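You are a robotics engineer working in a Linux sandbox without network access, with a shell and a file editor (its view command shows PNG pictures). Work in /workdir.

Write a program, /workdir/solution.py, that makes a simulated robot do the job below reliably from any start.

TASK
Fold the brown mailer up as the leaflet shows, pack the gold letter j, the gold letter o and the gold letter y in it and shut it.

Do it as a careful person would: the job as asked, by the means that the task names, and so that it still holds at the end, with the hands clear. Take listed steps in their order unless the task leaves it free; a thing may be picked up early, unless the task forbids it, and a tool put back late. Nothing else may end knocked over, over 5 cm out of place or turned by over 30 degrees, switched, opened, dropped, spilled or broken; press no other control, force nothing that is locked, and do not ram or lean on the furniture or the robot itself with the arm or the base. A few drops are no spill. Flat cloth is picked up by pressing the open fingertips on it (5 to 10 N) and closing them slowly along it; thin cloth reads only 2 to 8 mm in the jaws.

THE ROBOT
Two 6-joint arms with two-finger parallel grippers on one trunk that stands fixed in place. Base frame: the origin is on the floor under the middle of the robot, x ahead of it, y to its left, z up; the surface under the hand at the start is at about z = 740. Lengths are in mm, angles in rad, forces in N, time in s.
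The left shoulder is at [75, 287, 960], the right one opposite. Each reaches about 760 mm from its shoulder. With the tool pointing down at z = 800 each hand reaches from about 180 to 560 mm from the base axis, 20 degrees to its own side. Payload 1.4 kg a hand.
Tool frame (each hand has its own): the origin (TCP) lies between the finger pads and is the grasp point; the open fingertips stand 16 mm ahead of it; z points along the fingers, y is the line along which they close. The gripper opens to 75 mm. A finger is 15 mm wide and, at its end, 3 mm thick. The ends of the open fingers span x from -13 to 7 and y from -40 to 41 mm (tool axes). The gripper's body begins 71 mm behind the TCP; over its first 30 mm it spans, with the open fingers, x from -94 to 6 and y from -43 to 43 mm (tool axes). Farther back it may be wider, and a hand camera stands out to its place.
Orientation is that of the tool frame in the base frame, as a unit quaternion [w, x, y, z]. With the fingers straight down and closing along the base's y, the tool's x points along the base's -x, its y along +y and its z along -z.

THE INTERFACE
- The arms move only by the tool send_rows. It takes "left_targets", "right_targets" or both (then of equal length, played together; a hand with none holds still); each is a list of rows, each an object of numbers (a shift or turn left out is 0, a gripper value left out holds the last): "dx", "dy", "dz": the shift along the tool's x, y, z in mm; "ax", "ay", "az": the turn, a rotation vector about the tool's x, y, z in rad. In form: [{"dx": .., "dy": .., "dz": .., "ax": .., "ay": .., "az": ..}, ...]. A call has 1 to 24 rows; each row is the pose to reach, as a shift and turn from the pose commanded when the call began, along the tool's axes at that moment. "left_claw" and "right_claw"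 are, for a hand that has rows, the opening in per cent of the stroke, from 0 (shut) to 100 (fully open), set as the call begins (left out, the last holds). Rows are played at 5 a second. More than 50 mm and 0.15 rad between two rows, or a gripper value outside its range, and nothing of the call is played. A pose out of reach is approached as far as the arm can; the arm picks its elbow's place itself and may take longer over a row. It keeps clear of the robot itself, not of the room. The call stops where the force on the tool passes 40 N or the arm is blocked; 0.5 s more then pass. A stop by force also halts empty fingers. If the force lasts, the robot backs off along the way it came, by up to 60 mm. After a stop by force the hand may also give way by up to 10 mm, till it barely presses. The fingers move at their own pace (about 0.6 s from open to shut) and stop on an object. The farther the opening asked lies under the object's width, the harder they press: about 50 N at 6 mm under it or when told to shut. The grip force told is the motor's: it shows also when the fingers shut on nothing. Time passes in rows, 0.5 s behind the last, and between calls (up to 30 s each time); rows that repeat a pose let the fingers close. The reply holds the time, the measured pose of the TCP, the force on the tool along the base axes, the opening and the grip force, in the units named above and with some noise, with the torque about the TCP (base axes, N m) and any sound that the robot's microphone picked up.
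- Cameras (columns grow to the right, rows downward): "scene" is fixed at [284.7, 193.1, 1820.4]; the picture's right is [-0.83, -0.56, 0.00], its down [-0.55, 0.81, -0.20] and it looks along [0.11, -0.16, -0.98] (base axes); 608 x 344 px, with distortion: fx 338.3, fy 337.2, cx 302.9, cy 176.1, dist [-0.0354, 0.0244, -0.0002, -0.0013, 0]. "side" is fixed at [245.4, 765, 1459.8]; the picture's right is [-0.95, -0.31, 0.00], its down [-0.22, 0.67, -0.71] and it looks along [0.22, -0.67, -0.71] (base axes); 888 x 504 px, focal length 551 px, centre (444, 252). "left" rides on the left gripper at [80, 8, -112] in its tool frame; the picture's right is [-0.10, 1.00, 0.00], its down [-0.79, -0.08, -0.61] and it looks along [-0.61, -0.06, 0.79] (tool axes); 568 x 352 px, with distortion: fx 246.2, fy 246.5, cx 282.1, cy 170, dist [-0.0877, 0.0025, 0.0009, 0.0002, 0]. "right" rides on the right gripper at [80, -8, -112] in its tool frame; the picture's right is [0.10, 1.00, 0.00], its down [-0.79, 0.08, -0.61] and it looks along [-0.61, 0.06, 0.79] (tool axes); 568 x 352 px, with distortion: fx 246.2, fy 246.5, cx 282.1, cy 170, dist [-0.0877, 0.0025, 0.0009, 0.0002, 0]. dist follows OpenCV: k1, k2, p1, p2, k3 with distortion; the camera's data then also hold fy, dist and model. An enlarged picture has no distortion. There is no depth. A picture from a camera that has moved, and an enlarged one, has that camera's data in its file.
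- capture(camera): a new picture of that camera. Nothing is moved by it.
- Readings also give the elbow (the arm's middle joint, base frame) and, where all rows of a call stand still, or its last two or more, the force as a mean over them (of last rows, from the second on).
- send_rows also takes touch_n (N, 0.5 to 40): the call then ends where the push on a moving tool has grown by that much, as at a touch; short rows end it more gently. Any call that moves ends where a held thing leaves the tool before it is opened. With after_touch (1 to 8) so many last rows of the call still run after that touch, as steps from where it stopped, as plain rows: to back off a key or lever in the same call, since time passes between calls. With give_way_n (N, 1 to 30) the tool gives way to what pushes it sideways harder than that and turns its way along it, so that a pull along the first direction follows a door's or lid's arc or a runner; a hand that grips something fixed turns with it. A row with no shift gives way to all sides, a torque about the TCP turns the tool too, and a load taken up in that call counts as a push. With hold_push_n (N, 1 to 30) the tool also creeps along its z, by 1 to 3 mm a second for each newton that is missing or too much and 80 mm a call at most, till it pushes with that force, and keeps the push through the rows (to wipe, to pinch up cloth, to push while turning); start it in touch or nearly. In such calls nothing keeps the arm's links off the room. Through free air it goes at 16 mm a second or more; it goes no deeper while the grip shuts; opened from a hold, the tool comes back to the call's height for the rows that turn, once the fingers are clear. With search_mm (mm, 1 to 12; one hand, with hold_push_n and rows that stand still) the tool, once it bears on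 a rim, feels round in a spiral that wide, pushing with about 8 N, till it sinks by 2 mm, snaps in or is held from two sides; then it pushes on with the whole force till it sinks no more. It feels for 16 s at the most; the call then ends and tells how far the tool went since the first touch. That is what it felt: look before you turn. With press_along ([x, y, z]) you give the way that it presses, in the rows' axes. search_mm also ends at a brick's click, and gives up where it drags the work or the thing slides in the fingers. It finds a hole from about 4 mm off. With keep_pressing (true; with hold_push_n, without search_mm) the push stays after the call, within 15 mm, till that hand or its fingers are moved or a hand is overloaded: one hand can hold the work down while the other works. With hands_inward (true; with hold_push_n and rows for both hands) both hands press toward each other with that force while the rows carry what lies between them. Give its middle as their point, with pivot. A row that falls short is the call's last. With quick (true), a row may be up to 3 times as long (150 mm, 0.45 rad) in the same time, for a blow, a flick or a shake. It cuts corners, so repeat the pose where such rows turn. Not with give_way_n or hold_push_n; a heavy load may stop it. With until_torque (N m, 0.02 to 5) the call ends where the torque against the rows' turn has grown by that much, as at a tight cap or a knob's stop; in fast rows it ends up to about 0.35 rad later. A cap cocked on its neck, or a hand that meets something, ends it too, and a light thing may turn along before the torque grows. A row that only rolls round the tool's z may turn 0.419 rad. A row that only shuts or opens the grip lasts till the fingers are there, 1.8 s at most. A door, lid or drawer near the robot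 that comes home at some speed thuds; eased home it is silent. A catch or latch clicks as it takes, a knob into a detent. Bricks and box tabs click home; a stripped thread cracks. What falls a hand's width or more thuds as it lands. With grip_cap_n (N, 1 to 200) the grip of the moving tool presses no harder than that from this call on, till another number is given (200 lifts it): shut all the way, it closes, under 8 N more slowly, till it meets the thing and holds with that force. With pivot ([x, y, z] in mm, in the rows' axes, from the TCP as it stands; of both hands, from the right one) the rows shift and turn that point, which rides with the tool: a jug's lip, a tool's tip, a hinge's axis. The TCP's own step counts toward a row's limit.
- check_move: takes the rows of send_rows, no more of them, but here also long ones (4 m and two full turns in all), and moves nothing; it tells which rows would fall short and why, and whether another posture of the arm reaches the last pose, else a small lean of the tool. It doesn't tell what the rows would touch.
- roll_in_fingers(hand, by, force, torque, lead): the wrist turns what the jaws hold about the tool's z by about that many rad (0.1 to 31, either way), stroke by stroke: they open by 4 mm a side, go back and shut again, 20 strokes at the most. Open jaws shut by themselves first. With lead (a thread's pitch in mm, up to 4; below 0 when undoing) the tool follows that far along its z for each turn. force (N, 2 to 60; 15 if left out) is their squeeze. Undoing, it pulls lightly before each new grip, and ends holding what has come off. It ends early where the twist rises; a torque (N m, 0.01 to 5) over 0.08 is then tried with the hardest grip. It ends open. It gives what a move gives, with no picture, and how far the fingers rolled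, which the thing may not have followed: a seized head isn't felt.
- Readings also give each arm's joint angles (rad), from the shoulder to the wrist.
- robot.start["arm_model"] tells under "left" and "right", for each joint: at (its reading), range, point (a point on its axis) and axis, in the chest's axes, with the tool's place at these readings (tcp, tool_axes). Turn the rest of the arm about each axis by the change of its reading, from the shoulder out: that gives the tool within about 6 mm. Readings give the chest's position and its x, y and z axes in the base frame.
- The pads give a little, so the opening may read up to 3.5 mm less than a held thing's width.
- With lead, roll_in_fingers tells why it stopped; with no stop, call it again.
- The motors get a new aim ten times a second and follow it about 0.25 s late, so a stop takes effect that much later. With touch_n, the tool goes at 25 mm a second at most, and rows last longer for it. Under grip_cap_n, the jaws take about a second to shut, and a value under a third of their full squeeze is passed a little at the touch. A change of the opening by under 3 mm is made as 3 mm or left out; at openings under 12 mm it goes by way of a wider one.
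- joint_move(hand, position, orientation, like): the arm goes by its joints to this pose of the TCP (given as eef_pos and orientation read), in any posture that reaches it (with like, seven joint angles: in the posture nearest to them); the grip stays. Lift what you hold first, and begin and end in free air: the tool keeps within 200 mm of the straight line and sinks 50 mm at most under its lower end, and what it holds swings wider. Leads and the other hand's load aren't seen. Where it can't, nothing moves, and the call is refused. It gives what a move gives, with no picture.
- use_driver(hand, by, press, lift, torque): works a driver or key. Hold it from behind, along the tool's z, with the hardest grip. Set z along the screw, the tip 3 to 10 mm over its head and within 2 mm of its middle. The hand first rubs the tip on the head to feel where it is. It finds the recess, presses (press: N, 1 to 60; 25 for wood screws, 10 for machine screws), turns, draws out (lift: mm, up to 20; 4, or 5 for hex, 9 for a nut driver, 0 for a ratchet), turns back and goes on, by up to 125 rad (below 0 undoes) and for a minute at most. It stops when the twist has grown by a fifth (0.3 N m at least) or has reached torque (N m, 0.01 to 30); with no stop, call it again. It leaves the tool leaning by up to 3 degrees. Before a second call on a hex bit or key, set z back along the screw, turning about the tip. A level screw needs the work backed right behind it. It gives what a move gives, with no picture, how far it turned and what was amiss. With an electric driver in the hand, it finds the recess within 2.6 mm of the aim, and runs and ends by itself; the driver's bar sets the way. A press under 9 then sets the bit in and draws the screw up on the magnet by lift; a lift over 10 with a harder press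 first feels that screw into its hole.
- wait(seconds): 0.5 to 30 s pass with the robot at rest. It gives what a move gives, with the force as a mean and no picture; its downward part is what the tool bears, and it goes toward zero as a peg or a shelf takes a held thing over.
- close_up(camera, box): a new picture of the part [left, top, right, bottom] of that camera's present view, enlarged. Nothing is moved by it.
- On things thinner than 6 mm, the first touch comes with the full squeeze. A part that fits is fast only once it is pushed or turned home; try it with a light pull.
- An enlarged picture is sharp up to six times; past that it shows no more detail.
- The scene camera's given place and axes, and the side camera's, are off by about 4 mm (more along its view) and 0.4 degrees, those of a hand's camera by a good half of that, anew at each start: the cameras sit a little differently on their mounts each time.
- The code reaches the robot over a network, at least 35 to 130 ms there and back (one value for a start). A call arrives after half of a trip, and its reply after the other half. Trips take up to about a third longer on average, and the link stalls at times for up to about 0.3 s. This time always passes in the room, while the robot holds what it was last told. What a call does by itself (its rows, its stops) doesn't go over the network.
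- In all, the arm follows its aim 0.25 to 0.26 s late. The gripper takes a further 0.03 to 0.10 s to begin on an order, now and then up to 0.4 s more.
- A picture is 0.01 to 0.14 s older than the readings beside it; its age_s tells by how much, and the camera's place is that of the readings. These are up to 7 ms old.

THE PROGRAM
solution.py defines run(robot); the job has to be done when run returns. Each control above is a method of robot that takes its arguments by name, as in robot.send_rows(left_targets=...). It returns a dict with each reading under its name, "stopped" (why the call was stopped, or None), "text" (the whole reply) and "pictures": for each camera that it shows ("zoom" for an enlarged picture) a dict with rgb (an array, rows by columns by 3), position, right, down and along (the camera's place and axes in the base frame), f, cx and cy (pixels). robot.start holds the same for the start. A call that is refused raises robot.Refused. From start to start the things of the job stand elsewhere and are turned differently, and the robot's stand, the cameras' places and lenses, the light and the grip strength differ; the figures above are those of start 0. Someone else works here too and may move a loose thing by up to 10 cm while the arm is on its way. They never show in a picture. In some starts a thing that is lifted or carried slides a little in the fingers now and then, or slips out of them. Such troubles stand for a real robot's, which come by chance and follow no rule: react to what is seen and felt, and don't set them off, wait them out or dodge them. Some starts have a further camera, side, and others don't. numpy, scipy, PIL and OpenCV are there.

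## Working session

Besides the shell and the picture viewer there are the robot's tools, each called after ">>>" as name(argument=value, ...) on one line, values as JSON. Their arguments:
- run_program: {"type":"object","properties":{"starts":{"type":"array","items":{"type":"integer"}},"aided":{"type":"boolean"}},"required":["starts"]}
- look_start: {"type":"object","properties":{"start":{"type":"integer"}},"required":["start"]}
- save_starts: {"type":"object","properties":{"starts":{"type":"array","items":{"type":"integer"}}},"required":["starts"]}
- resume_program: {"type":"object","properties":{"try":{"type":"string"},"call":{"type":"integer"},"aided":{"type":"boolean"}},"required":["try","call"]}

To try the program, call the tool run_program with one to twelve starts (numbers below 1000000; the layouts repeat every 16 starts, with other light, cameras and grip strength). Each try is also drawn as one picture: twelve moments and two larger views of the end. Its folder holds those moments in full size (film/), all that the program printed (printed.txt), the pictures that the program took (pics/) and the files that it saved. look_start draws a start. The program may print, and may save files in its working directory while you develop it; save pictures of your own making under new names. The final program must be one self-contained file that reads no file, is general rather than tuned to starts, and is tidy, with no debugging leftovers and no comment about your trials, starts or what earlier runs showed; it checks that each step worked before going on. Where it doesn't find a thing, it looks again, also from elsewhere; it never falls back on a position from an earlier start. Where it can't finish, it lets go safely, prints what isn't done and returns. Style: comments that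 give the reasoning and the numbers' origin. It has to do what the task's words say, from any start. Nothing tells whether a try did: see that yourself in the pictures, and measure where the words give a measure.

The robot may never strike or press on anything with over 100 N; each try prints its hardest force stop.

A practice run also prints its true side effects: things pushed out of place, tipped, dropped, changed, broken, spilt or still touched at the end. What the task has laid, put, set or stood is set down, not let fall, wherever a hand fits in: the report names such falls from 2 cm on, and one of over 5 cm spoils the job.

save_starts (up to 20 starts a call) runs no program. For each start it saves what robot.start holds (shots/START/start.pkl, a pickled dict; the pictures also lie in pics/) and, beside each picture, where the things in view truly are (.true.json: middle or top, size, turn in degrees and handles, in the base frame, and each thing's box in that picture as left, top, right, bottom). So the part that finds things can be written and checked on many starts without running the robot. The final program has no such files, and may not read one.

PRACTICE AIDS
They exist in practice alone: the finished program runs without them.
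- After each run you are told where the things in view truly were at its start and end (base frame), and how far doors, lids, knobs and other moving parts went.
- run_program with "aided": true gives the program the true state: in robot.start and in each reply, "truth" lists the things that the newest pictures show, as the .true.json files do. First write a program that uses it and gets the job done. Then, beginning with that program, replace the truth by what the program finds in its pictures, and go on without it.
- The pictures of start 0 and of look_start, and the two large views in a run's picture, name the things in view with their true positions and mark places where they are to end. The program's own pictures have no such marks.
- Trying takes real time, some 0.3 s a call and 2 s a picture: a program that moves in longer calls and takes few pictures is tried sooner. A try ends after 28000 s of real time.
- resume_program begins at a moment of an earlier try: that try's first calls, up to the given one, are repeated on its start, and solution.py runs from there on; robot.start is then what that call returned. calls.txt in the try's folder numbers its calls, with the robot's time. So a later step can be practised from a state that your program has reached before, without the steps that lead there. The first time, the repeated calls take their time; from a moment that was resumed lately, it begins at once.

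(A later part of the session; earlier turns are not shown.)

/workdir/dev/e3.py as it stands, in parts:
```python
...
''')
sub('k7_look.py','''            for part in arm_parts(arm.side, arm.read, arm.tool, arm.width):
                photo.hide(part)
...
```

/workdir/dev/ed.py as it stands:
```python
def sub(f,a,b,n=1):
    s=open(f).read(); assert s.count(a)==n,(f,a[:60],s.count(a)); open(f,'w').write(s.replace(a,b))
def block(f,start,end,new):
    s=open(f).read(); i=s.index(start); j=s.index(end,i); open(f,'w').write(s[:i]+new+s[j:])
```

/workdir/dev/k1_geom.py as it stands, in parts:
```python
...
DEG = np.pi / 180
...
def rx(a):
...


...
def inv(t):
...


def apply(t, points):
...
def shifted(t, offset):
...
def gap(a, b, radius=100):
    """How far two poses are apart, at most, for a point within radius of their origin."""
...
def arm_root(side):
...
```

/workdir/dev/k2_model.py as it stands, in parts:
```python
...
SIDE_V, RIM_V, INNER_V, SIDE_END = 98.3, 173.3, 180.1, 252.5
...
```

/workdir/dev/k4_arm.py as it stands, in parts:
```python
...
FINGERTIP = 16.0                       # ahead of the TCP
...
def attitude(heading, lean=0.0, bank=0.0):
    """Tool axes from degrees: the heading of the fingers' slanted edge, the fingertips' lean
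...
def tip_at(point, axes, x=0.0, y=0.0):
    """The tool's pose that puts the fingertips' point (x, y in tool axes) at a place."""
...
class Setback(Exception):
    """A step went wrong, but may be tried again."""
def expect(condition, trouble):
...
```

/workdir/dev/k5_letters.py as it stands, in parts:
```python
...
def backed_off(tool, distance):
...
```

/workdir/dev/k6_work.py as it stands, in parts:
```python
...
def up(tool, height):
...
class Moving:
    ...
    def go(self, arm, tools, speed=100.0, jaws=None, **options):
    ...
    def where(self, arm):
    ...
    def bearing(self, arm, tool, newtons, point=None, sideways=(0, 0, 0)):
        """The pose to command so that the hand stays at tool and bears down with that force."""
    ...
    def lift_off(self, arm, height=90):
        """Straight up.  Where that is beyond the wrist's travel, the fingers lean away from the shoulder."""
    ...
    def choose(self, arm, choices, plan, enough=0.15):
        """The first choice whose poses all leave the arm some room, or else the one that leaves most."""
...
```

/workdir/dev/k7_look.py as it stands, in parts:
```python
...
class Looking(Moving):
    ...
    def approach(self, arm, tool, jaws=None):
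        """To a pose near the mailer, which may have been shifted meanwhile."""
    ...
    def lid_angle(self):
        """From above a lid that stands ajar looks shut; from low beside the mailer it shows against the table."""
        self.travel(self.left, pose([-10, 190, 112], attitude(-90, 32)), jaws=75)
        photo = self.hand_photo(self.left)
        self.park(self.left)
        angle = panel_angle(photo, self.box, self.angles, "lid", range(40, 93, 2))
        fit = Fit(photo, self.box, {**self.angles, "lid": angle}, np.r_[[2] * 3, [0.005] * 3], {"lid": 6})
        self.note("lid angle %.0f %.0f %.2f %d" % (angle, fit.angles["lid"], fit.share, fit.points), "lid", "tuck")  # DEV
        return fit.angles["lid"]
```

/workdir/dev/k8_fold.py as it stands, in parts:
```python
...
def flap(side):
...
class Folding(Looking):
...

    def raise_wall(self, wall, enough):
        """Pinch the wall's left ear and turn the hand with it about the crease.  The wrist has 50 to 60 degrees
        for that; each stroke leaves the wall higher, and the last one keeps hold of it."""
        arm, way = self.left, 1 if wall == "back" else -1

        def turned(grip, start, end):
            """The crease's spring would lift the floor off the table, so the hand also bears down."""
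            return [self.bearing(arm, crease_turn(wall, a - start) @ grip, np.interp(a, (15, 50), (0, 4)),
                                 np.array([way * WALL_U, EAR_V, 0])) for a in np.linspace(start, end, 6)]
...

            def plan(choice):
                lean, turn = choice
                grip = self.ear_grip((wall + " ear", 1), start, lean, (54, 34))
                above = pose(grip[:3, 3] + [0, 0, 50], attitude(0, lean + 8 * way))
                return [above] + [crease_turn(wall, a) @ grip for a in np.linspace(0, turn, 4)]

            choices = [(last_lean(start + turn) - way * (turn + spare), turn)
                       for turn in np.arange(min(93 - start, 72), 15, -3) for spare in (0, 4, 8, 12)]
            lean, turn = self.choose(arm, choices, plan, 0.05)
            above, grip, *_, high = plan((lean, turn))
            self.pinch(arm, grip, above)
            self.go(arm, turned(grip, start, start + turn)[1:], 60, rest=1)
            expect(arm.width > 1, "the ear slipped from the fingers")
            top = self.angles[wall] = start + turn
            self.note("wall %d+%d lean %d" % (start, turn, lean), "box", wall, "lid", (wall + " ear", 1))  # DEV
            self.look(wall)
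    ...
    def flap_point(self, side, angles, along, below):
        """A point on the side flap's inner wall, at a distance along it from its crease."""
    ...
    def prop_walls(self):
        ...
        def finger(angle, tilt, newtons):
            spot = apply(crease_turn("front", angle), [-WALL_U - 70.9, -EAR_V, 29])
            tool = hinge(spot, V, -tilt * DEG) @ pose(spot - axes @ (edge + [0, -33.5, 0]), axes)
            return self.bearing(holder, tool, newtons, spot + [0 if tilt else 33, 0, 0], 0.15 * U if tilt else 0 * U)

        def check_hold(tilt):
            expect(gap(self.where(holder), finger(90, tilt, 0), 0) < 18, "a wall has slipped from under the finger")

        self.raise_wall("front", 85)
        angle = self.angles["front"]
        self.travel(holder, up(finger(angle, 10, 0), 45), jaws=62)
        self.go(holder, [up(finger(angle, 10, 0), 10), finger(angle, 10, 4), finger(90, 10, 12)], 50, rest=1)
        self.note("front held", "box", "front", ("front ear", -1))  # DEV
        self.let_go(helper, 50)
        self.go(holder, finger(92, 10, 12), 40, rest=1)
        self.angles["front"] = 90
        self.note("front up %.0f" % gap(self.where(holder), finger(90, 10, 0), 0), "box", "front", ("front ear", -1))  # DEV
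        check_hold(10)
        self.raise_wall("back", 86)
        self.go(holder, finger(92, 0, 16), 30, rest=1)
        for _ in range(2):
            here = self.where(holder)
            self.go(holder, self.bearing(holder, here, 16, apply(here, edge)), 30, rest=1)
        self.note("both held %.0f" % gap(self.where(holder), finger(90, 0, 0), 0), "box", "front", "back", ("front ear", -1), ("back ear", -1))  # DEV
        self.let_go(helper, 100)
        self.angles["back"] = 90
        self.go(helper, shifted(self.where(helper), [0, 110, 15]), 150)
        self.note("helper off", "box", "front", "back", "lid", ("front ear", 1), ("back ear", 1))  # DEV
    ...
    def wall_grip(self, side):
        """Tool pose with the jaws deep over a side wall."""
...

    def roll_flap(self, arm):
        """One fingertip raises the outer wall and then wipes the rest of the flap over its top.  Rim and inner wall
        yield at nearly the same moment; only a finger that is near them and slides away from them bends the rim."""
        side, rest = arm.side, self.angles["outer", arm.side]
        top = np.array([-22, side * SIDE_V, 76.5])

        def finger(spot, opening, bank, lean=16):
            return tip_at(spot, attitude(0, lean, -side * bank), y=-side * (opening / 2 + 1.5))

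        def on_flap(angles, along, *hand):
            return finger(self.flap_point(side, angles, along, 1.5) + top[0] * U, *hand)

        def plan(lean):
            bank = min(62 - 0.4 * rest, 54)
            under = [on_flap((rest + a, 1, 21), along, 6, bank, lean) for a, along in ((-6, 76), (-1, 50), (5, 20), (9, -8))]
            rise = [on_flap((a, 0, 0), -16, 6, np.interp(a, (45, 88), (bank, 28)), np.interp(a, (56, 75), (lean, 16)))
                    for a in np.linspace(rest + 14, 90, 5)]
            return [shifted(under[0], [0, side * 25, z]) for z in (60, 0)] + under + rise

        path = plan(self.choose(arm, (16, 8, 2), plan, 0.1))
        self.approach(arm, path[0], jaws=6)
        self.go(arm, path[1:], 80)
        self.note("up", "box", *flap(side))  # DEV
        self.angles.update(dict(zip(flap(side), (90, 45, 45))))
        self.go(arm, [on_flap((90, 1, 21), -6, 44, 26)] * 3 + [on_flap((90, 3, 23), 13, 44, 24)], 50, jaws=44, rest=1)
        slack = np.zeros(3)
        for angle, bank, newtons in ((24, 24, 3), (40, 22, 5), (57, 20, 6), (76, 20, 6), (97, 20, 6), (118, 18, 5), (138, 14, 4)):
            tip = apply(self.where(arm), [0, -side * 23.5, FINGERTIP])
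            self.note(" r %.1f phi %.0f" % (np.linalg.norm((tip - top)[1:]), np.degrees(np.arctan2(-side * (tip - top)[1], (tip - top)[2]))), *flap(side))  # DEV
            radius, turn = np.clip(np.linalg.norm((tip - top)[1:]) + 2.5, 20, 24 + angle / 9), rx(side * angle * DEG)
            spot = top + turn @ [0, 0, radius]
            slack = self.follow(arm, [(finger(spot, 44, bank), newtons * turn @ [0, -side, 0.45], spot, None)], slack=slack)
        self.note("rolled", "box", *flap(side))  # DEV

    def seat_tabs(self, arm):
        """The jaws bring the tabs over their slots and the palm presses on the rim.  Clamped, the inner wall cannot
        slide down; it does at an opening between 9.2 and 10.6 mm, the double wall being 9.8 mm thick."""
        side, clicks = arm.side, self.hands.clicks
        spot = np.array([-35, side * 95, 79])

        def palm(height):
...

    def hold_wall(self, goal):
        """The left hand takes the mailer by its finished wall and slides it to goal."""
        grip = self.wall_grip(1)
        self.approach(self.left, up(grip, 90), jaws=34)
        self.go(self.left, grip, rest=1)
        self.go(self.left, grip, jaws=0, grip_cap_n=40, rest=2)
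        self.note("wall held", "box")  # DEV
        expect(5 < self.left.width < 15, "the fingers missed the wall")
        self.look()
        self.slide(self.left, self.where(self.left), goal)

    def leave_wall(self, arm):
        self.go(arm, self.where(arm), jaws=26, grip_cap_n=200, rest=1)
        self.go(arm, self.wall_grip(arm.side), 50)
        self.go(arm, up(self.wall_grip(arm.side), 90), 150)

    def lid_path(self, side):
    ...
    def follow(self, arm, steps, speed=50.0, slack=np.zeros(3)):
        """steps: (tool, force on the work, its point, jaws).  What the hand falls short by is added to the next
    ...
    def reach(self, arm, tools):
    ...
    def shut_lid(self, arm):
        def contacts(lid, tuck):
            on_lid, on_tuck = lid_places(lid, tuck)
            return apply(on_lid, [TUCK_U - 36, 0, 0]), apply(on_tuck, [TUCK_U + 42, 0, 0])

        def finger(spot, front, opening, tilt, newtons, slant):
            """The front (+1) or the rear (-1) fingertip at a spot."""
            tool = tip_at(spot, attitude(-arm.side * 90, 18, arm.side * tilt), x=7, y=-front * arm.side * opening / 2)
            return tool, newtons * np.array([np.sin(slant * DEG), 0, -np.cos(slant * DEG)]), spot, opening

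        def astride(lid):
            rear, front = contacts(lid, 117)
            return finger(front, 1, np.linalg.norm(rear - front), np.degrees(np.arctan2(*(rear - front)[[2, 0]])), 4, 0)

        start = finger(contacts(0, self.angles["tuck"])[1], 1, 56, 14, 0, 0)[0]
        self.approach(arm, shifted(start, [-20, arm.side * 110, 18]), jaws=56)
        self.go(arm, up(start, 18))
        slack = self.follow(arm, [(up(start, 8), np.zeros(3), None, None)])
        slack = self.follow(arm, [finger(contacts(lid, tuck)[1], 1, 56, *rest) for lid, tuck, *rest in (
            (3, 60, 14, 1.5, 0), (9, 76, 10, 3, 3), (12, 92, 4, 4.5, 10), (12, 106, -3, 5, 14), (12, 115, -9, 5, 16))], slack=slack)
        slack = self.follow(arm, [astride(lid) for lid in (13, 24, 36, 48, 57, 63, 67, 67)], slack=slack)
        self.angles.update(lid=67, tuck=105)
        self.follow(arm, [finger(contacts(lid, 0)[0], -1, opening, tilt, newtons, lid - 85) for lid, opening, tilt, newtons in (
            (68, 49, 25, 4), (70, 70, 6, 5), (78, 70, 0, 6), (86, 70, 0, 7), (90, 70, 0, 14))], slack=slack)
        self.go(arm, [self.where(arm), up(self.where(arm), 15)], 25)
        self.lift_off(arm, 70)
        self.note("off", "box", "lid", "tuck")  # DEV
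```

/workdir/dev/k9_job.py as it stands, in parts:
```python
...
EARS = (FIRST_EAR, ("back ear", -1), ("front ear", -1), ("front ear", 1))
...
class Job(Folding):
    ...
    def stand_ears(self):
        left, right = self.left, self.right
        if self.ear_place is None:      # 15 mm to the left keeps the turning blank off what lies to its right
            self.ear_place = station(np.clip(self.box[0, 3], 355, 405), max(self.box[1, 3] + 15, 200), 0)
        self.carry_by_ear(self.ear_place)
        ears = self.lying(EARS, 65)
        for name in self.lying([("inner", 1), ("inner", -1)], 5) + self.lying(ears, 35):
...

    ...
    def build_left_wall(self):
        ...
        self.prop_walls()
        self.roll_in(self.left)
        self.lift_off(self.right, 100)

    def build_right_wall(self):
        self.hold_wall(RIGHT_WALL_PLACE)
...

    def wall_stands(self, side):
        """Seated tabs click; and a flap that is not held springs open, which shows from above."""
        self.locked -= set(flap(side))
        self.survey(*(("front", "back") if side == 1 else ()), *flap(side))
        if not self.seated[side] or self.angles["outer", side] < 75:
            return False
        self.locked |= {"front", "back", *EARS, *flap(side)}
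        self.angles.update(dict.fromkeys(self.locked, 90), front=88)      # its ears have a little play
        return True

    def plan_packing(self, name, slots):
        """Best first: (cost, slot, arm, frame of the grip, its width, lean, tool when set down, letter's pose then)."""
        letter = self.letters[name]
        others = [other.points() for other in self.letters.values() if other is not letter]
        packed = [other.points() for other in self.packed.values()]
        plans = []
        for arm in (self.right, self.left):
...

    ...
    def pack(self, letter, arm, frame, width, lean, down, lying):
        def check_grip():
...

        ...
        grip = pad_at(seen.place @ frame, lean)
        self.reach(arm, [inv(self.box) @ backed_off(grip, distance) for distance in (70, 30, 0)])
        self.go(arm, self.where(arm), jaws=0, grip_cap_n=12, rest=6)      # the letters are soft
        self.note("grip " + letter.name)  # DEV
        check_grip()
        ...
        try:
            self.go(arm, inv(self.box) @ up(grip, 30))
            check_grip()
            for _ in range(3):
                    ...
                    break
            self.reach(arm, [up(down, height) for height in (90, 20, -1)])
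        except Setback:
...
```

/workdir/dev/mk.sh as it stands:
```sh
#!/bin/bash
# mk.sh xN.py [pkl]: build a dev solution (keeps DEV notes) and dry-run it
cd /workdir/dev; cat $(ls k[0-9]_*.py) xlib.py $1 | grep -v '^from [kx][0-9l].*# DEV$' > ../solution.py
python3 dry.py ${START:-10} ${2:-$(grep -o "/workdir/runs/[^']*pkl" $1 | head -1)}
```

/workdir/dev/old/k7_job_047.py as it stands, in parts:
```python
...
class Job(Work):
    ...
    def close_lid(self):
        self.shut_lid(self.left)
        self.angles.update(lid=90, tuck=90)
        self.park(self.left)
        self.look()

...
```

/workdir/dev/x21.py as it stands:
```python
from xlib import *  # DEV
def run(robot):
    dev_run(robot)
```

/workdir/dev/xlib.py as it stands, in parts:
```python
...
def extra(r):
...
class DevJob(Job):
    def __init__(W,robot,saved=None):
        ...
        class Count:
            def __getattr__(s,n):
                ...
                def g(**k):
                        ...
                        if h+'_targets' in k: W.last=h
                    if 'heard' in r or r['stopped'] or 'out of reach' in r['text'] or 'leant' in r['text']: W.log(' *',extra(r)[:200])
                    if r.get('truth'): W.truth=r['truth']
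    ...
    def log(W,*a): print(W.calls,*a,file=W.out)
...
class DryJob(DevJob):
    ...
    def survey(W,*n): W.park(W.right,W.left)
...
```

View /workdir/pics/m.png

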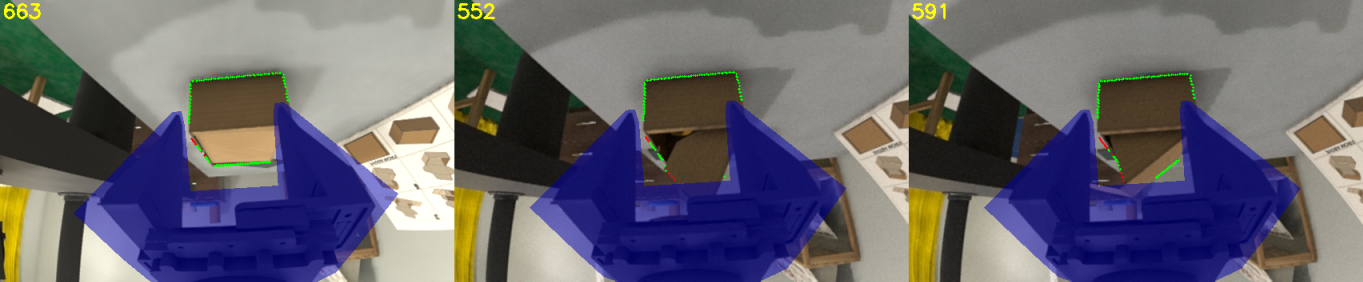

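```bash
cd /workdir/dev; cat > e4.py <<'E'
from ed import *
f='k8_fold.py'
sub(f,'def raise_wall(self, wall, enough):','def raise_wall(self, wall, enough, most):')
sub(f,'np.arange(min(93 - start, 72), 15, -3)','np.arange(min(most - start, 72), 15, -3)')
sub(f,'self.raise_wall("front", 85)','self.raise_wall("front", 85, 92)')
sub(f,'''        self.raise_wall("back", 86)
''','''        self.raise_wall("back", 85, 89)      # past 90 degrees, the lid's wing stands in the side flap's way
''')
block(f,'    def roll_flap(self, arm):','    def hold_wall(','''    def roll_flap(self, arm):
        """One fingertip raises the outer wall and then wipes the rest of the flap over its top.  Rim and inner wall
        yield at nearly the same moment, to about 7 N at 25 mm.  Nearer, the fingertip catches in a crease;
        farther off, or sliding toward the creases, it bends the inner wall's alone."""
        side, rest = arm.side, self.angles["outer", arm.side]
        top = np.array([-22, side * SIDE_V, 76.5])

        def finger(spot, opening, bank, lean=16):
            return tip_at(spot, attitude(0, lean, -side * bank), y=-side * (opening / 2 + 1.5))

        def on_flap(angles, along, *hand):
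            return finger(self.flap_point(side, angles, along, 1.5) + top[0] * U, *hand)

        def plan(lean):
            bank = min(62 - 0.4 * rest, 54)
            under = [on_flap((rest + a, 1, 21), along, 6, bank, lean)
                     for a, along in ((max(-18, 4 - rest), 78), (max(-8, 7 - rest), 52), (3, 20), (9, -8))]
            rise = [on_flap((a, 0, 0), -16, 6, np.interp(a, (45, 88), (bank, 28)), np.interp(a, (56, 75), (lean, 16)))
                    for a in np.linspace(rest + 14, 90, 5)]
            return [shifted(under[0], [0, side * 22, z]) for z in (100, 0)] + under + rise

        path = plan(self.choose(arm, (16, 8, 2), plan, 0.1))
        self.approach(arm, path[0], jaws=6)
        self.go(arm, path[1:], 80)
        self.note("up", "box", *flap(side))  # DEV
        expect(gap(self.where(arm), path[-1], 0) < 20, "the flap does not come up")
        self.angles.update(dict(zip(flap(side), (90, 45, 45))))
        self.go(arm, [on_flap((90, 1, 21), -6, 44, 26)] * 3 + [on_flap((88, 0, 20), 22, 44, 24)], 50, jaws=44, rest=1)
        slack, angle = np.zeros(3), 0
        for _ in range(16):
            tip = (apply(self.where(arm), [0, -side * 23.5, FINGERTIP]) - top) * [0, -side, 1]
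            radius, reached = np.linalg.norm(tip), np.degrees(np.arctan2(tip[1], tip[2]))
            self.note(" r %.1f phi %.0f" % (radius, reached), *flap(side))  # DEV
            if angle > 132:
                return
            angle = np.clip(reached + np.interp(radius, (16, 22), (6, 25)), 5, 138)
            turn = rx(side * angle * DEG)
            spot = top + turn @ [0, 0, np.clip(radius + 2.5, 25, 26 + angle / 10)]
            bank = np.interp(angle, (24, 57, 97, 138), (24, 20, 20, 14))
            newtons = np.interp(angle, (5, 24, 57, 97, 138), (1, 3, 6, 6, 4))
            slack = self.follow(arm, [(finger(spot, 44, bank), newtons * turn @ [0, -side, 0.45], spot, None)], slack=slack)
        raise Setback("the flap does not roll over")

    def seat_tabs(self, arm):
        """The jaws bring the tabs over their slots and the palm presses on the rim.  Clamped, the inner wall cannot
        slide down; it does at an opening between 9.2 and 10.6 mm, the double wall being 9.8 mm thick."""
        side, clicks = arm.side, self.hands.clicks
        spot = np.array([-35, side * 95, 79])
        # The soft arm presses harder on a line that slants away from its shoulder.
        slant = (spot - apply(inv(self.box), arm_root(side))) * [1, 1, 0] / 1400

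        def palm(height):
            return tip_at([22, side * 95, height], attitude(0, 37))

        for newtons in (19, 22, 25):
            self.go(arm, palm(27), 60, jaws=40, grip_cap_n=200, rest=1)
            self.note("palm", "box", *flap(side))  # DEV
            self.go(arm, palm(25), jaws=14, rest=2)
            self.note("closed", "box", *flap(side))  # DEV
            expect(gap(self.where(arm), palm(25), 0) < 22, "the hand does not get over the wall")
            self.go(arm, palm(14), 25, jaws=0)
            press = self.bearing(arm, palm(16), newtons, spot, slant)
            self.go(arm, press, 50, rest=1)
            self.note("pressed", "box", *flap(side))  # DEV
            expect(arm.width > 5, "the wall is not between the fingers")
            for opening in (10, 0, 9.4, 0, 10.6, 16, 9.7):
                self.go(arm, press, jaws=opening, rest=3)
                self.note("jaws %.1f" % opening, "box", *flap(side))  # DEV
                if opening and self.hands.clicks - clicks >= 2:
                    self.go(arm, self.where(arm), 60)
                    return
        raise Setback("the tabs did not click")

    def roll_in(self, arm):
        self.roll_flap(arm)
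        self.seat_tabs(arm)
        self.seated[arm.side] = True
        self.angles.update(dict.fromkeys(flap(arm.side), 90))
        self.leave_wall(arm)

''')
sub(f,'''        self.go(arm, self.wall_grip(arm.side), 50)
        self.go(arm, up(self.wall_grip(arm.side), 90), 150)
''','''        grip = shifted(self.wall_grip(arm.side), V * (apply(self.where(arm), [0, 0, -20])[1] - arm.side * 95))
        self.go(arm, grip, 50)
        self.go(arm, up(grip, 90), 150)
''')
sub(f,'''        self.approach(arm, shifted(start, [-20, arm.side * 110, 18]), jaws=56)
        self.go(arm, up(start, 18))
''','''        self.approach(arm, shifted(start, [0, arm.side * 110, 28]), jaws=56)
        self.go(arm, up(start, 28))
''')
sub(f,'''        self.go(arm, [self.where(arm), up(self.where(arm), 15)], 25)
''','''        self.angles.update(lid=90, tuck=90)
        self.go(arm, [self.where(arm), up(self.where(arm), 15)], 25)
''')
f='k9_job.py'
sub(f,'np.clip(self.box[0, 3], 355, 405)','np.clip(self.box[0, 3], 372, 405)')
block(f,'    def wall_stands','    def plan_packing','''    def wall_stands(self, side):
        """Seated tabs click; and a flap that is not held springs open, which shows from above."""
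        held = {*flap(side), *(("front", "back", *EARS) if side == 1 else ())}
        if self.seated[side]:
            self.locked |= held
            self.survey(("outer", side))
            self.seated[side] = self.angles["outer", side] > 75
        if self.seated[side]:
            self.angles.update(dict.fromkeys(self.locked, 90), front=88)      # its ears have a little play
        else:
            self.locked -= held
            self.angles.update(zip(flap(side), (45, 5, 22)))
            self.survey(*[name for name in ("front", "back") if name in held], *flap(side)[::2])
        return self.seated[side]

''')
sub(f,'''        self.roll_in(self.left)
        self.lift_off(self.right, 100)
''','''        self.roll_in(self.left)
        self.angles.update(dict.fromkeys(("front", "back", *EARS), 90))
        self.lift_off(self.right, 100)
''')
sub(f,'''        self.reach(arm, [inv(self.box) @ backed_off(grip, distance) for distance in (70, 30, 0)])
        self.go(arm, self.where(arm), jaws=0, grip_cap_n=12, rest=6)      # the letters are soft
''','''        self.reach(arm, [inv(self.box) @ backed_off(grip, distance) for distance in (70, 30, 8, 0)])
        self.go(arm, inv(self.box) @ arm.aim, jaws=0, grip_cap_n=9, rest=6)      # the letters are soft
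''')
sub(f,'self.go(arm, inv(self.box) @ up(grip, 30))\n            check_grip()','self.go(arm, inv(self.box) @ up(grip, 30), 60)\n            check_grip()')
sub(f,'for height in (90, 20, -1)]','for height in (90, 24, 6, -1)]')
sub('k7_look.py','range(40, 93, 2))','range(0, 93, 2))')
sub('xlib.py',"if 'heard' in r or r['stopped'] or 'out of reach' in r['text'] or 'leant' in r['text']: W.log(' *',extra(r)[:200])",
 "if 'heard' in r or r['stopped'] or 'out of reach' in r['text'] or 'leant' in r['text']: W.log(' *',re.sub(r'stops so far[^|]*','',extra(r))[:200],[f.name for f in traceback.extract_stack()][-6:-3] if r['stopped'] or 'leant' in r['text'] else '')")
E
python3 e4.py; for s in 9 6 1 14; do echo $s; START=$s CARD=1 ./mk.sh x21.py 2>&1 | grep -v tight | tail -12 | cut -c1-170; done
```

```text
9
!! fold_wings fold_wing 1525 l card tuck 0 call 331 
!! fold_tuck hold_lid 1496 r card lid 0 call 342 
!! fold_tuck hold_lid 1496 r card tuck -0 call 342 
!! fold_tuck crease_tuck 1541 r joint -8 call 347 [ 0.8  0.8  2.4 -1.6 -0.5 -1.7]
!! fold_tuck crease_tuck 1544 r joint 1 call 348 [ 0.8  0.7  2.4 -1.5 -0.5 -1.6]
!! fold_tuck crease_tuck 1544 r card tuck -4 call 348 
!! close_lid follow 1553 l card tuck -13 call 364 
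!! close_lid follow 1553 l card lid -4 call 362 
dry ok, calls 381
left 7 [1.2 1.  1.5 1.3 1.1 2.6]
right 7 [1.1 0.8 1.4 1.1 1.1 2.2]
DONE 381 381
6
!! fold_wings fold_wing 1525 l card tuck 0 call 331 
!! fold_tuck hold_lid 1496 r card lid 0 call 342 
!! fold_tuck hold_lid 1496 r card tuck -0 call 342 
!! fold_tuck crease_tuck 1541 r joint -8 call 347 [ 0.8  0.8  2.4 -1.6 -0.5 -1.7]
!! fold_tuck crease_tuck 1544 r joint 1 call 348 [ 0.8  0.7  2.4 -1.5 -0.5 -1.6]
!! fold_tuck crease_tuck 1544 r card tuck -4 call 348 
!! close_lid follow 1553 l card tuck -13 call 364 
!! close_lid follow 1553 l card lid -4 call 362 
dry ok, calls 381
left 7 [1.5 1.2 1.8 1.3 1.1 2.8]
right 7 [0.9 0.9 1.6 1.2 1.  2. ]
DONE 381 381
1
!! fold_wings fold_wing 1525 l card tuck 0 call 335 
!! fold_tuck hold_lid 1496 r card lid 0 call 346 
!! fold_tuck hold_lid 1496 r card tuck -0 call 346 
!! fold_tuck crease_tuck 1541 r joint -8 call 351 [ 0.8  0.8  2.4 -1.6 -0.5 -1.7]
!! fold_tuck crease_tuck 1544 r joint 1 call 352 [ 0.8  0.7  2.4 -1.5 -0.5 -1.6]
!! fold_tuck crease_tuck 1544 r card tuck -4 call 352 
!! close_lid follow 1553 l card tuck -13 call 368 
!! close_lid follow 1553 l card lid -4 call 366 
dry ok, calls 385
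left 7 [1.3 1.  1.7 1.3 1.2 2.6]
right 7 [0.4 0.5 0.8 0.5 0.8 1.5]
DONE 385 385
14
!! fold_wings fold_wing 1525 l card tuck 0 call 336 
!! fold_tuck hold_lid 1496 r card lid 0 call 347 
!! fold_tuck hold_lid 1496 r card tuck -0 call 347 
!! fold_tuck crease_tuck 1541 r joint -8 call 352 [ 0.8  0.8  2.4 -1.6 -0.5 -1.7]
!! fold_tuck crease_tuck 1544 r joint 1 call 353 [ 0.8  0.7  2.4 -1.5 -0.5 -1.6]
!! fold_tuck crease_tuck 1544 r card tuck -4 call 353 
!! close_lid follow 1553 l card tuck -13 call 369 
!! close_lid follow 1553 l card lid -4 call 367 
dry ok, calls 386
left 7 [1.5 1.2 1.8 1.2 1.2 2.7]
right 7 [0.6 0.5 0.9 0.6 0.9 1.6]
DONE 386 386
```

```bash
cd /workdir/dev; cat dry.py | head -70; for s in 9 1; do echo $s; START=$s ./mk.sh x21.py 2>&1 | grep -v tight | grep -v " card " | head -24 | cut -c1-150; done;  START=9 CARD=1 ./mk.sh x21.py 2>&1 | grep -E "roll_flap|seat_tabs|shut_lid|leave_wall"
```

```text
"""Dry run of solution.py on a perfect kinematic robot: reach margins, hand-hand and hand-card clearance."""
import sys,pickle,runpy,os,traceback,builtins
sys.path.insert(0,'/workdir/dev')
from k4_arm import *
def hand_sdf(P,w):
    x,y,z=P.T; a=np.abs(y)-w/2
    th=np.maximum(3+(16-z)*.152,6.5+(-7-z)*.44)
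    fin=np.max([-a,(a-th)*.92,z-16,x-7,((-6-x)*71+(z-16)*88)/113,-68-z,-94-x],0)
    box=lambda c,h: np.linalg.norm(np.maximum(np.abs(P-c)-h,0),axis=1)+np.minimum((np.abs(P-c)-h).max(1),0)
    mot=np.maximum(np.hypot(x+44,y)-32,np.abs(z+150)-70)
    return fin,np.min([box([-44,0,-76],[50,45,8]),mot,box([86,0,-120],[16,22,15]),box([30,0,-122],[50,12,7])],0)
def hand_pts(w):
    p=[]
    for s in(1,-1):
        for z in np.arange(16,-69,-7.):
            th=max(3+(16-z)*.152,6.5+(-7-z)*.44)
            for x in np.linspace(max(-6-(16-z)*88/71,-94),7,6): p+=[[x,s*w/2,z],[x,s*(w/2+th),z]]
    p+=[[x,y,z] for x in np.linspace(-94,6,6) for y in(-45,0,45) for z in(-68,-84)]
    p+=[[-44+32*np.cos(a),32*np.sin(a),z] for a in np.arange(8)*.785 for z in np.arange(-90,-230,-20)]
    p+=[[x,y,z] for x in(20,45,70,102) for y in(-20,20) for z in(-105,-135)]
    return np.array(p)
def samples(c):
    c=np.array(c,np.float32); g=np.array([(u,v) for u in np.arange(c[:,0].min(),c[:,0].max(),4) for v in np.arange(c[:,1].min(),c[:,1].max(),4) if cv2.pointPolygonTest(c,(float(u),float(v)),False)>=0])
    e=np.concatenate([np.linspace(a,b,int(np.linalg.norm(b-a)/3)+2) for a,b in zip(c,np.roll(c,-1,0))])
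    g=np.r_[g,e]; return np.c_[g,np.full(len(g),1.5)]
SAMP={n:samples(p[3]) for n,p in PANELS.items()}
class Refused(Exception): pass
WORST={}
class Fake:
    Refused=Refused; dry=True; work=None
    def __init__(s,start,reads):
        s.start=start; s.T=reads; s.n=0; s.w={'left':75,'right':75}
    def rep(s):
        s.n+=1
        r=dict(stopped=None,text='',truth=[],pictures={c:p for c,p in s.start['pictures'].items()},time_s=s.n); r['pictures']['zoom']=r['pictures']['scene']
        st=[f.name for f in traceback.extract_stack()]; fw=max([0]+[v for k,v in dict(straddle=60,hold_wall=9,pinch=2.4,raise_wall=2.4,hold_lid=2.4,pack=10).items() if k in st and 'travel' not in st or k=='pack' and k in st])
        if 'seat_tabs' in st: r['heard']='click'
        for h,T in s.T.items():
            r.update({h+'_eef_pos':T[:3,3].tolist(),h+'_orientation':to_quaternion(T[:3,:3]),h+'_wrist_force':[0,0,0],h+'_ft_torque':[0,0,0],h+'_width':max(s.w[h],fw),h+'_grasp_force':0})
        return r
    def flag(s,kind,val,info=''):
        fr=tuple(f.lineno for f in traceback.extract_stack() if f.filename.endswith('solution.py') and f.name not in('move','play','go','g','travel','approach','run','<module>','attempt','park','reach'))
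        nm=[f.name for f in traceback.extract_stack() if f.filename.endswith('solution.py') and f.name not in('move','play','go','g')][-1]
        k=(getattr(s.work,'stage',''),nm,fr[-1:],kind)
        if k not in WORST or val<WORST[k][0]: WORST[k]=(val,s.n,info)
    def chk(s,h,T):
        side=1 if h=='left' else -1; oh='left' if h=='right' else 'right'
        q,m=inverse(side,T); b=beam_clearance(side,T); o=s.T[oh]; w=np.array([[-46,0,z] for z in(-160,-178,-195)])
        d=np.linalg.norm(apply(T,w)[:,None]-apply(o,w)[None],axis=2).min()-135
        if m<.04: s.flag(h[0]+' joint',m*100,q.round(2))
        if b<5: s.flag(h[0]+' beam',b)
        if d<5: s.flag(h[0]+' wrists',d)
        W=s.work
        if W is None: return
        A,B=(W.left,W.right) if side>0 else (W.right,W.left)
        Tt,Ot=true_tool(side,A.errors,T),true_tool(-side,B.errors,o)
        if np.linalg.norm(Tt[:3,3]-Ot[:3,3])<400:
            d=np.min(hand_sdf(apply(inv(Ot)@Tt,hand_pts(s.w[h])),s.w[oh]))
            if d<12: s.flag(h[0]+' hands',d)
        P=apply(Tt,hand_pts(s.w[h])); low=P[hand_pts(s.w[h])[:,2]<-30][:,2].min()-TABLE
        if low<5 and os.environ.get('CARD'): s.flag(h[0]+' table',low)
        if os.environ.get('CARD'):
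            for n,M in panel_poses(W.angles).items():
                if n=='floor' or abs(M[2,2]-1)<1e-6 and abs(M[2,3])<1e-3: continue
                P=apply(inv(Tt)@W.box@M,SAMP[n]); f,bd=hand_sdf(P,s.w[h]); f=np.where(P[:,2]>-12,99,f)
                d=min(f.min(),bd.min())
                if d<1.5: s.flag(h[0]+' card '+str(n),d)
    def joint_move(s,hand,position,orientation):
        s.T[hand]=pose(position,from_quaternion(orientation)); s.chk(hand,s.T[hand]); return s.rep()
    def send_rows(s,**k):
9
!! stand_first_ear hold_down 1184 r beam 4 call 19 
!! build_left_wall seat_tabs 1451 l beam 2 call 218 
!! build_left_wall seat_tabs 1455 l beam 2 call 219 
!! build_left_wall seat_tabs 1458 l beam 2 call 220 
!! build_left_wall leave_wall 1481 l beam 2 call 221 
!! build_left_wall leave_wall 1483 l beam 5 call 222 
dry ok, calls 379
left 7 [1.2 1.  1.5 1.3 1.1 2.6]
right 7 [1.1 0.8 1.4 1.1 1.1 2.2]
DONE 379 379
1
!! build_left_wall seat_tabs 1451 l beam 2 call 221 
!! build_left_wall seat_tabs 1455 l beam 2 call 222 
!! build_left_wall seat_tabs 1458 l beam 2 call 223 
!! build_left_wall leave_wall 1481 l beam 2 call 224 
!! build_left_wall leave_wall 1483 l beam 5 call 225 
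dry ok, calls 383
left 7 [1.3 1.  1.7 1.3 1.2 2.6]
right 7 [0.4 0.5 0.8 0.5 0.8 1.5]
DONE 383 383
!! build_left_wall roll_flap 1412 l card ('inner', 1) -12 call 209 
!! build_left_wall seat_tabs 1444 l card ('inner', 1) -11 call 217 
!! build_left_wall seat_tabs 1446 l card ('inner', 1) -11 call 218 
!! build_left_wall seat_tabs 1449 l card ('front ear', 1) -1 call 219 
!! build_left_wall seat_tabs 1449 l card ('back ear', 1) -1 call 219 
!! build_left_wall seat_tabs 1449 l card ('outer', 1) -3 call 219 
!! build_left_wall seat_tabs 1449 l card ('rim', 1) -3 call 219 
!! build_left_wall seat_tabs 1449 l card ('inner', 1) -13 call 219 
!! build_left_wall seat_tabs 1451 l card ('front ear', 1) -1 call 220 
!! build_left_wall seat_tabs 1451 l card ('back ear', 1) -1 call 220 
!! build_left_wall seat_tabs 1451 l card ('outer', 1) -3 call 220 
!! build_left_wall seat_tabs 1451 l card ('rim', 1) -3 call 220 
!! build_left_wall seat_tabs 1451 l card ('inner', 1) -12 call 220 
!! build_left_wall seat_tabs 1455 l card ('rim', 1) -0 call 221 
!! build_left_wall seat_tabs 1455 l card ('inner', 1) -13 call 221 
!! build_left_wall seat_tabs 1458 l card ('rim', 1) -0 call 222 
!! build_left_wall seat_tabs 1458 l card ('inner', 1) -13 call 222 
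!! build_right_wall roll_flap 1412 r card ('inner', -1) -12 call 236 
!! build_right_wall seat_tabs 1444 r card ('inner', -1) -11 call 245 
!! build_right_wall seat_tabs 1446 r card ('inner', -1) -11 call 246 
!! build_right_wall seat_tabs 1449 r card ('front ear', -1) -0 call 247 
!! build_right_wall seat_tabs 1449 r card ('back ear', -1) -0 call 247 
!! build_right_wall seat_tabs 1449 r card ('outer', -1) -3 call 247 
!! build_right_wall seat_tabs 1449 r card ('rim', -1) -3 call 247 
!! build_right_wall seat_tabs 1449 r card ('inner', -1) -13 call 247 
!! build_right_wall seat_tabs 1451 r card ('front ear', -1) -0 call 248 
!! build_right_wall seat_tabs 1451 r card ('back ear', -1) -0 call 248 
!! build_right_wall seat_tabs 1451 r card ('outer', -1) -3 call 248 
!! build_right_wall seat_tabs 1451 r card ('rim', -1) -3 call 248 
!! build_right_wall seat_tabs 1451 r card ('inner', -1) -13 call 248 
!! build_right_wall seat_tabs 1455 r card ('rim', -1) -0 call 249 
!! build_right_wall seat_tabs 1455 r card ('inner', -1) -12 call 249 
!! build_right_wall seat_tabs 1458 r card ('rim', -1) -0 call 250 
!! build_right_wall seat_tabs 1458 r card ('inner', -1) -12 call 250 
```

```bash
cd /workdir/dev; START=9 ./mk.sh x21.py 2>&1 | tail -1
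```

```text
DONE 379 379
```

>>> run_program(starts=[129,130,132,133,134,135,136,137,138,140,142,143], aided=true)

```text
start 129: the program ran to its end; ended at 165 s after 107 calls; force stops 0; side effects: none; picture: runs/056_start129/film.png
truly, at the start (base frame, mm): brown mailer middle [452.0, 265.0, 741.0], turned -81.0 degrees; gold letter j middle [440.0, -59.0, 757.0], turned 97.0 degrees; brown mailer inside top [456.0, 266.0, 743.0], turned -81.0 degrees; gold letter o middle [528.0, -49.0, 757.0], turned 97.0 degrees; gold letter y middle [615.0, -38.0, 757.0], turned 97.0 degrees; brown mailer front wall middle [354.0, 250.0, 741.0], turned to 0.0 degrees (shut 90.0, open 0.0); brown mailer left front ear middle [336.0, 371.0, 741.0], turned to -0.0 degrees (shut 90.0, open 0.0); brown mailer right front ear middle [374.0, 129.0, 741.0], turned to -0.0 degrees (shut 90.0, open 0.0); brown mailer left outer wall middle [431.0, 400.0, 741.0], turned to 0.0 degrees (shut 90.0, open 0.0); brown mailer right outer wall middle [473.0, 131.0, 741.0], turned to 0.0 degrees (shut 90.0, open 0.0); brown mailer left wall top middle [424.0, 440.0, 741.0], turned to 0.0 degrees (shut 90.0, open 0.0); brown mailer right wall top middle [479.0, 91.0, 741.0], turned to 0.0 degrees (shut 90.0, open 0.0); brown mailer back wall middle [550.0, 281.0, 741.0], turned to -0.0 degrees (shut 90.0, open 0.0); brown mailer left inner wall middle [418.0, 480.0, 741.0], turned to 0.0 degrees (shut 90.0, open 0.0); brown mailer left back ear middle [529.0, 402.0, 741.0], turned to 0.0 degrees (shut 90.0, open 0.0); brown mailer right inner wall middle [486.0, 51.0, 741.0], turned to 0.0 degrees (shut 90.0, open 0.0)
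truly, at the end (base frame, mm): brown mailer middle [452.0, 265.0, 741.0], turned -81.0 degrees; gold letter j middle [440.0, -59.0, 757.0], turned 97.0 degrees; brown mailer inside top [456.0, 266.0, 743.0], turned -81.0 degrees; gold letter o middle [528.0, -49.0, 757.0], turned 97.0 degrees; gold letter y middle [615.0, -38.0, 757.0], turned 97.0 degrees; brown mailer left front ear middle [336.0, 371.0, 741.0], turned to -0.0 degrees (shut 90.0, open 0.0); brown mailer left inner wall middle [418.0, 480.0, 741.0], turned to 0.0 degrees (shut 90.0, open 0.0); brown mailer left wall top middle [424.0, 440.0, 741.0], turned to 0.0 degrees (shut 90.0, open 0.0); brown mailer left outer wall middle [431.0, 400.0, 741.0], turned to 0.0 degrees (shut 90.0, open 0.0); brown mailer front wall middle [354.0, 250.0, 741.0], turned to 0.0 degrees (shut 90.0, open 0.0)
truly, parts that move: brown mailer front wall turns from 90 (shut) to 0 (open) degrees: 0 at the start, 0 to 0 on the way, 0 at the end; brown mailer left front ear turns from 90 (shut) to 0 (open) degrees: -0 at the start, -0 to -0 on the way, -0 at the end; brown mailer right front ear turns from 90 (shut) to 0 (open) degrees: -0 at the start, -0 to -0 on the way, -0 at the end; brown mailer left outer wall turns from 90 (shut) to 0 (open) degrees: 0 at the start, 0 to 0 on the way, 0 at the end; brown mailer right outer wall turns from 90 (shut) to 0 (open) degrees: 0 at the start, 0 to 0 on the way, 0 at the end; brown mailer left wall top turns from 90 (shut) to 0 (open) degrees: 0 at the start, 0 to 0 on the way, 0 at the end; brown mailer right wall top turns from 90 (shut) to 0 (open) degrees: 0 at the start, 0 to 0 on the way, 0 at the end; brown mailer back wall turns from 90 (shut) to 0 (open) degrees: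 -0 at the start, -0 to -0 on the way, -0 at the end
STOPPED 107  Unfinished("the right hand's camera does not make out the blank")

start 130: the program ran to its end; ended at 994 s after 499 calls; force stops 0; side effects: none; picture: runs/056_start130/film.png
truly, at the start (base frame, mm): brown mailer middle [335.0, 117.0, 741.0], turned -68.0 degrees; gold letter j middle [534.0, -303.0, 757.0], turned -117.0 degrees; brown mailer inside top [339.0, 119.0, 743.0], turned -68.0 degrees; gold letter o middle [456.0, -263.0, 757.0], turned -117.0 degrees; gold letter y middle [377.0, -223.0, 757.0], turned -117.0 degrees; brown mailer front wall middle [243.0, 80.0, 741.0], turned to 0.0 degrees (shut 90.0, open 0.0); brown mailer right front ear middle [291.0, -33.0, 741.0], turned to -0.0 degrees (shut 90.0, open 0.0); brown mailer left front ear middle [198.0, 194.0, 741.0], turned to -0.0 degrees (shut 90.0, open 0.0); brown mailer right outer wall middle [386.0, -8.0, 741.0], turned to 0.0 degrees (shut 90.0, open 0.0); brown mailer left outer wall middle [284.0, 243.0, 741.0], turned to 0.0 degrees (shut 90.0, open 0.0); brown mailer back wall middle [427.0, 155.0, 741.0], turned to -0.0 degrees (shut 90.0, open 0.0); brown mailer right wall top middle [402.0, -46.0, 741.0], turned to 0.0 degrees (shut 90.0, open 0.0); brown mailer left wall top middle [268.0, 281.0, 741.0], turned to 0.0 degrees (shut 90.0, open 0.0); brown mailer right back ear middle [472.0, 41.0, 741.0], turned to 0.0 degrees (shut 90.0, open 0.0); brown mailer left back ear middle [379.0, 268.0, 741.0], turned to 0.0 degrees (shut 90.0, open 0.0); brown mailer right inner wall middle [417.0, -84.0, 741.0], turned to 0.0 degrees (shut 90.0, open 0.0)
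truly, at the end (base frame, mm): brown mailer middle [382.0, 143.0, 741.0], turned -90.0 degrees; gold letter j middle [364.0, 100.0, 751.0], turned 2.0 degrees; brown mailer inside top [386.0, 143.0, 743.0], turned -90.0 degrees; gold letter o middle [411.0, 145.0, 751.0], turned -106.0 degrees; gold letter y middle [408.0, 198.0, 751.0], turned -91.0 degrees; brown mailer left wall top middle [382.0, 238.0, 816.0], turned to 92.2 degrees (shut 90.0, open 0.0); brown mailer left front ear middle [347.0, 238.0, 778.0], turned to 89.6 degrees (shut 90.0, open 0.0); brown mailer left outer wall middle [382.0, 241.0, 779.0], turned to 89.6 degrees (shut 90.0, open 0.0); brown mailer left inner wall middle [382.0, 234.0, 779.0], turned to 87.3 degrees (shut 90.0, open 0.0); brown mailer left lid wing middle [383.0, 230.0, 786.0], turned to 89.2 degrees (shut 90.0, open 0.0); brown mailer left back ear middle [415.0, 238.0, 777.0], turned to 89.6 degrees (shut 90.0, open 0.0)
truly, parts that move: brown mailer front wall turns from 90 (shut) to 0 (open) degrees: 0 at the start, 0 to 92.2 on the way, 89.3 at the end; brown mailer right front ear turns from 90 (shut) to 0 (open) degrees: -0 at the start, -0 to 172 on the way, 89.6 at the end; brown mailer left front ear turns from 90 (shut) to 0 (open) degrees: -0 at the start, -0 to 172 on the way, 89.6 at the end; brown mailer right outer wall turns from 90 (shut) to 0 (open) degrees: 0 at the start, -0.1 to 90.3 on the way, 89.7 at the end; brown mailer left outer wall turns from 90 (shut) to 0 (open) degrees: 0 at the start, -0.1 to 92.2 on the way, 89.6 at the end; brown mailer back wall turns from 90 (shut) to 0 (open) degrees: -0 at the start, -0.8 to 91 on the way, 91 at the end; brown mailer right wall top turns from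 90 (shut) to 0 (open) degrees: 0 at the start, -0.4 to 98.1 on the way, 93.1 at the end; brown mailer left wall top turns from 90 (shut) to 0 (open) degrees: 0 at the start, -1.3 to 98.2 on the way, 92.2 at the end
DONE 499 993.9

start 132: the program ran to its end; ended at 1006 s after 521 calls; force stops 2, the hardest at 40 N; side effects: none; picture: runs/056_start132/film.png
truly, at the start (base frame, mm): brown mailer middle [380.0, 224.0, 741.0], turned -105.0 degrees; gold letter j middle [487.0, -126.0, 757.0], turned 100.0 degrees; brown mailer inside top [384.0, 223.0, 743.0], turned -105.0 degrees; gold letter o middle [574.0, -111.0, 757.0], turned 100.0 degrees; gold letter y middle [660.0, -96.0, 757.0], turned 100.0 degrees; brown mailer right outer wall middle [346.0, 92.0, 741.0], turned to 0.0 degrees (shut 90.0, open 0.0); brown mailer front wall middle [285.0, 249.0, 741.0], turned to 0.0 degrees (shut 90.0, open 0.0); brown mailer right front ear middle [255.0, 130.0, 741.0], turned to -0.0 degrees (shut 90.0, open 0.0); brown mailer right wall top middle [335.0, 53.0, 741.0], turned to 0.0 degrees (shut 90.0, open 0.0); brown mailer back wall middle [476.0, 199.0, 741.0], turned to -0.0 degrees (shut 90.0, open 0.0); brown mailer right back ear middle [444.0, 81.0, 741.0], turned to 0.0 degrees (shut 90.0, open 0.0); brown mailer right inner wall middle [325.0, 14.0, 741.0], turned to 0.0 degrees (shut 90.0, open 0.0); brown mailer left outer wall middle [415.0, 356.0, 741.0], turned to 0.0 degrees (shut 90.0, open 0.0); brown mailer left front ear middle [317.0, 367.0, 741.0], turned to -0.0 degrees (shut 90.0, open 0.0); brown mailer left back ear middle [506.0, 318.0, 741.0], turned to 0.0 degrees (shut 90.0, open 0.0); brown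 mailer lid middle [570.0, 174.0, 741.0], turned to -0.0 degrees (shut 90.0, open 0.0)
truly, at the end (base frame, mm): brown mailer middle [384.0, 161.0, 741.0], turned -91.0 degrees; gold letter j middle [404.0, 102.0, 751.0], turned 89.0 degrees; brown mailer inside top [388.0, 161.0, 743.0], turned -91.0 degrees; gold letter o middle [380.0, 168.0, 751.0], turned 89.0 degrees; gold letter y middle [359.0, 215.0, 751.0], turned 97.0 degrees; brown mailer left wall top middle [386.0, 256.0, 817.0], turned to 80.2 degrees (shut 90.0, open 0.0); brown mailer left front ear middle [351.0, 257.0, 778.0], turned to 89.6 degrees (shut 90.0, open 0.0); brown mailer left outer wall middle [386.0, 259.0, 779.0], turned to 89.7 degrees (shut 90.0, open 0.0); brown mailer left inner wall middle [385.0, 252.0, 781.0], turned to 99.2 degrees (shut 90.0, open 0.0); brown mailer left lid wing middle [387.0, 248.0, 786.0], turned to 89.3 degrees (shut 90.0, open 0.0); brown mailer left back ear middle [419.0, 255.0, 777.0], turned to 89.6 degrees (shut 90.0, open 0.0)
truly, parts that move: brown mailer right outer wall turns from 90 (shut) to 0 (open) degrees: 0 at the start, -0.1 to 90.3 on the way, 89.7 at the end; brown mailer front wall turns from 90 (shut) to 0 (open) degrees: 0 at the start, 0 to 92.2 on the way, 89.3 at the end; brown mailer right front ear turns from 90 (shut) to 0 (open) degrees: -0 at the start, -0 to 172 on the way, 89.6 at the end; brown mailer right wall top turns from 90 (shut) to 0 (open) degrees: 0 at the start, -1 to 97.8 on the way, 86.1 at the end; brown mailer back wall turns from 90 (shut) to 0 (open) degrees: -0 at the start, -0.2 to 91 on the way, 91 at the end; brown mailer right back ear turns from 90 (shut) to 0 (open) degrees: 0 at the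 start, 0 to 171.6 on the way, 89.6 at the end; brown mailer right inner wall turns from 90 (shut) to 0 (open) degrees: 0 at the start, 0 to 112.3 on the way, 93.3 at the end; brown mailer left outer wall turns from 90 (shut) to 0 (open) degrees: 0 at the start, -0.1 to 92.2 on the way, 89.7 at the end
DONE 521 1006.4

start 133: the program ran to its end; ended at 623 s after 335 calls; force stops 0; side effects: none; picture: runs/056_start133/film.png
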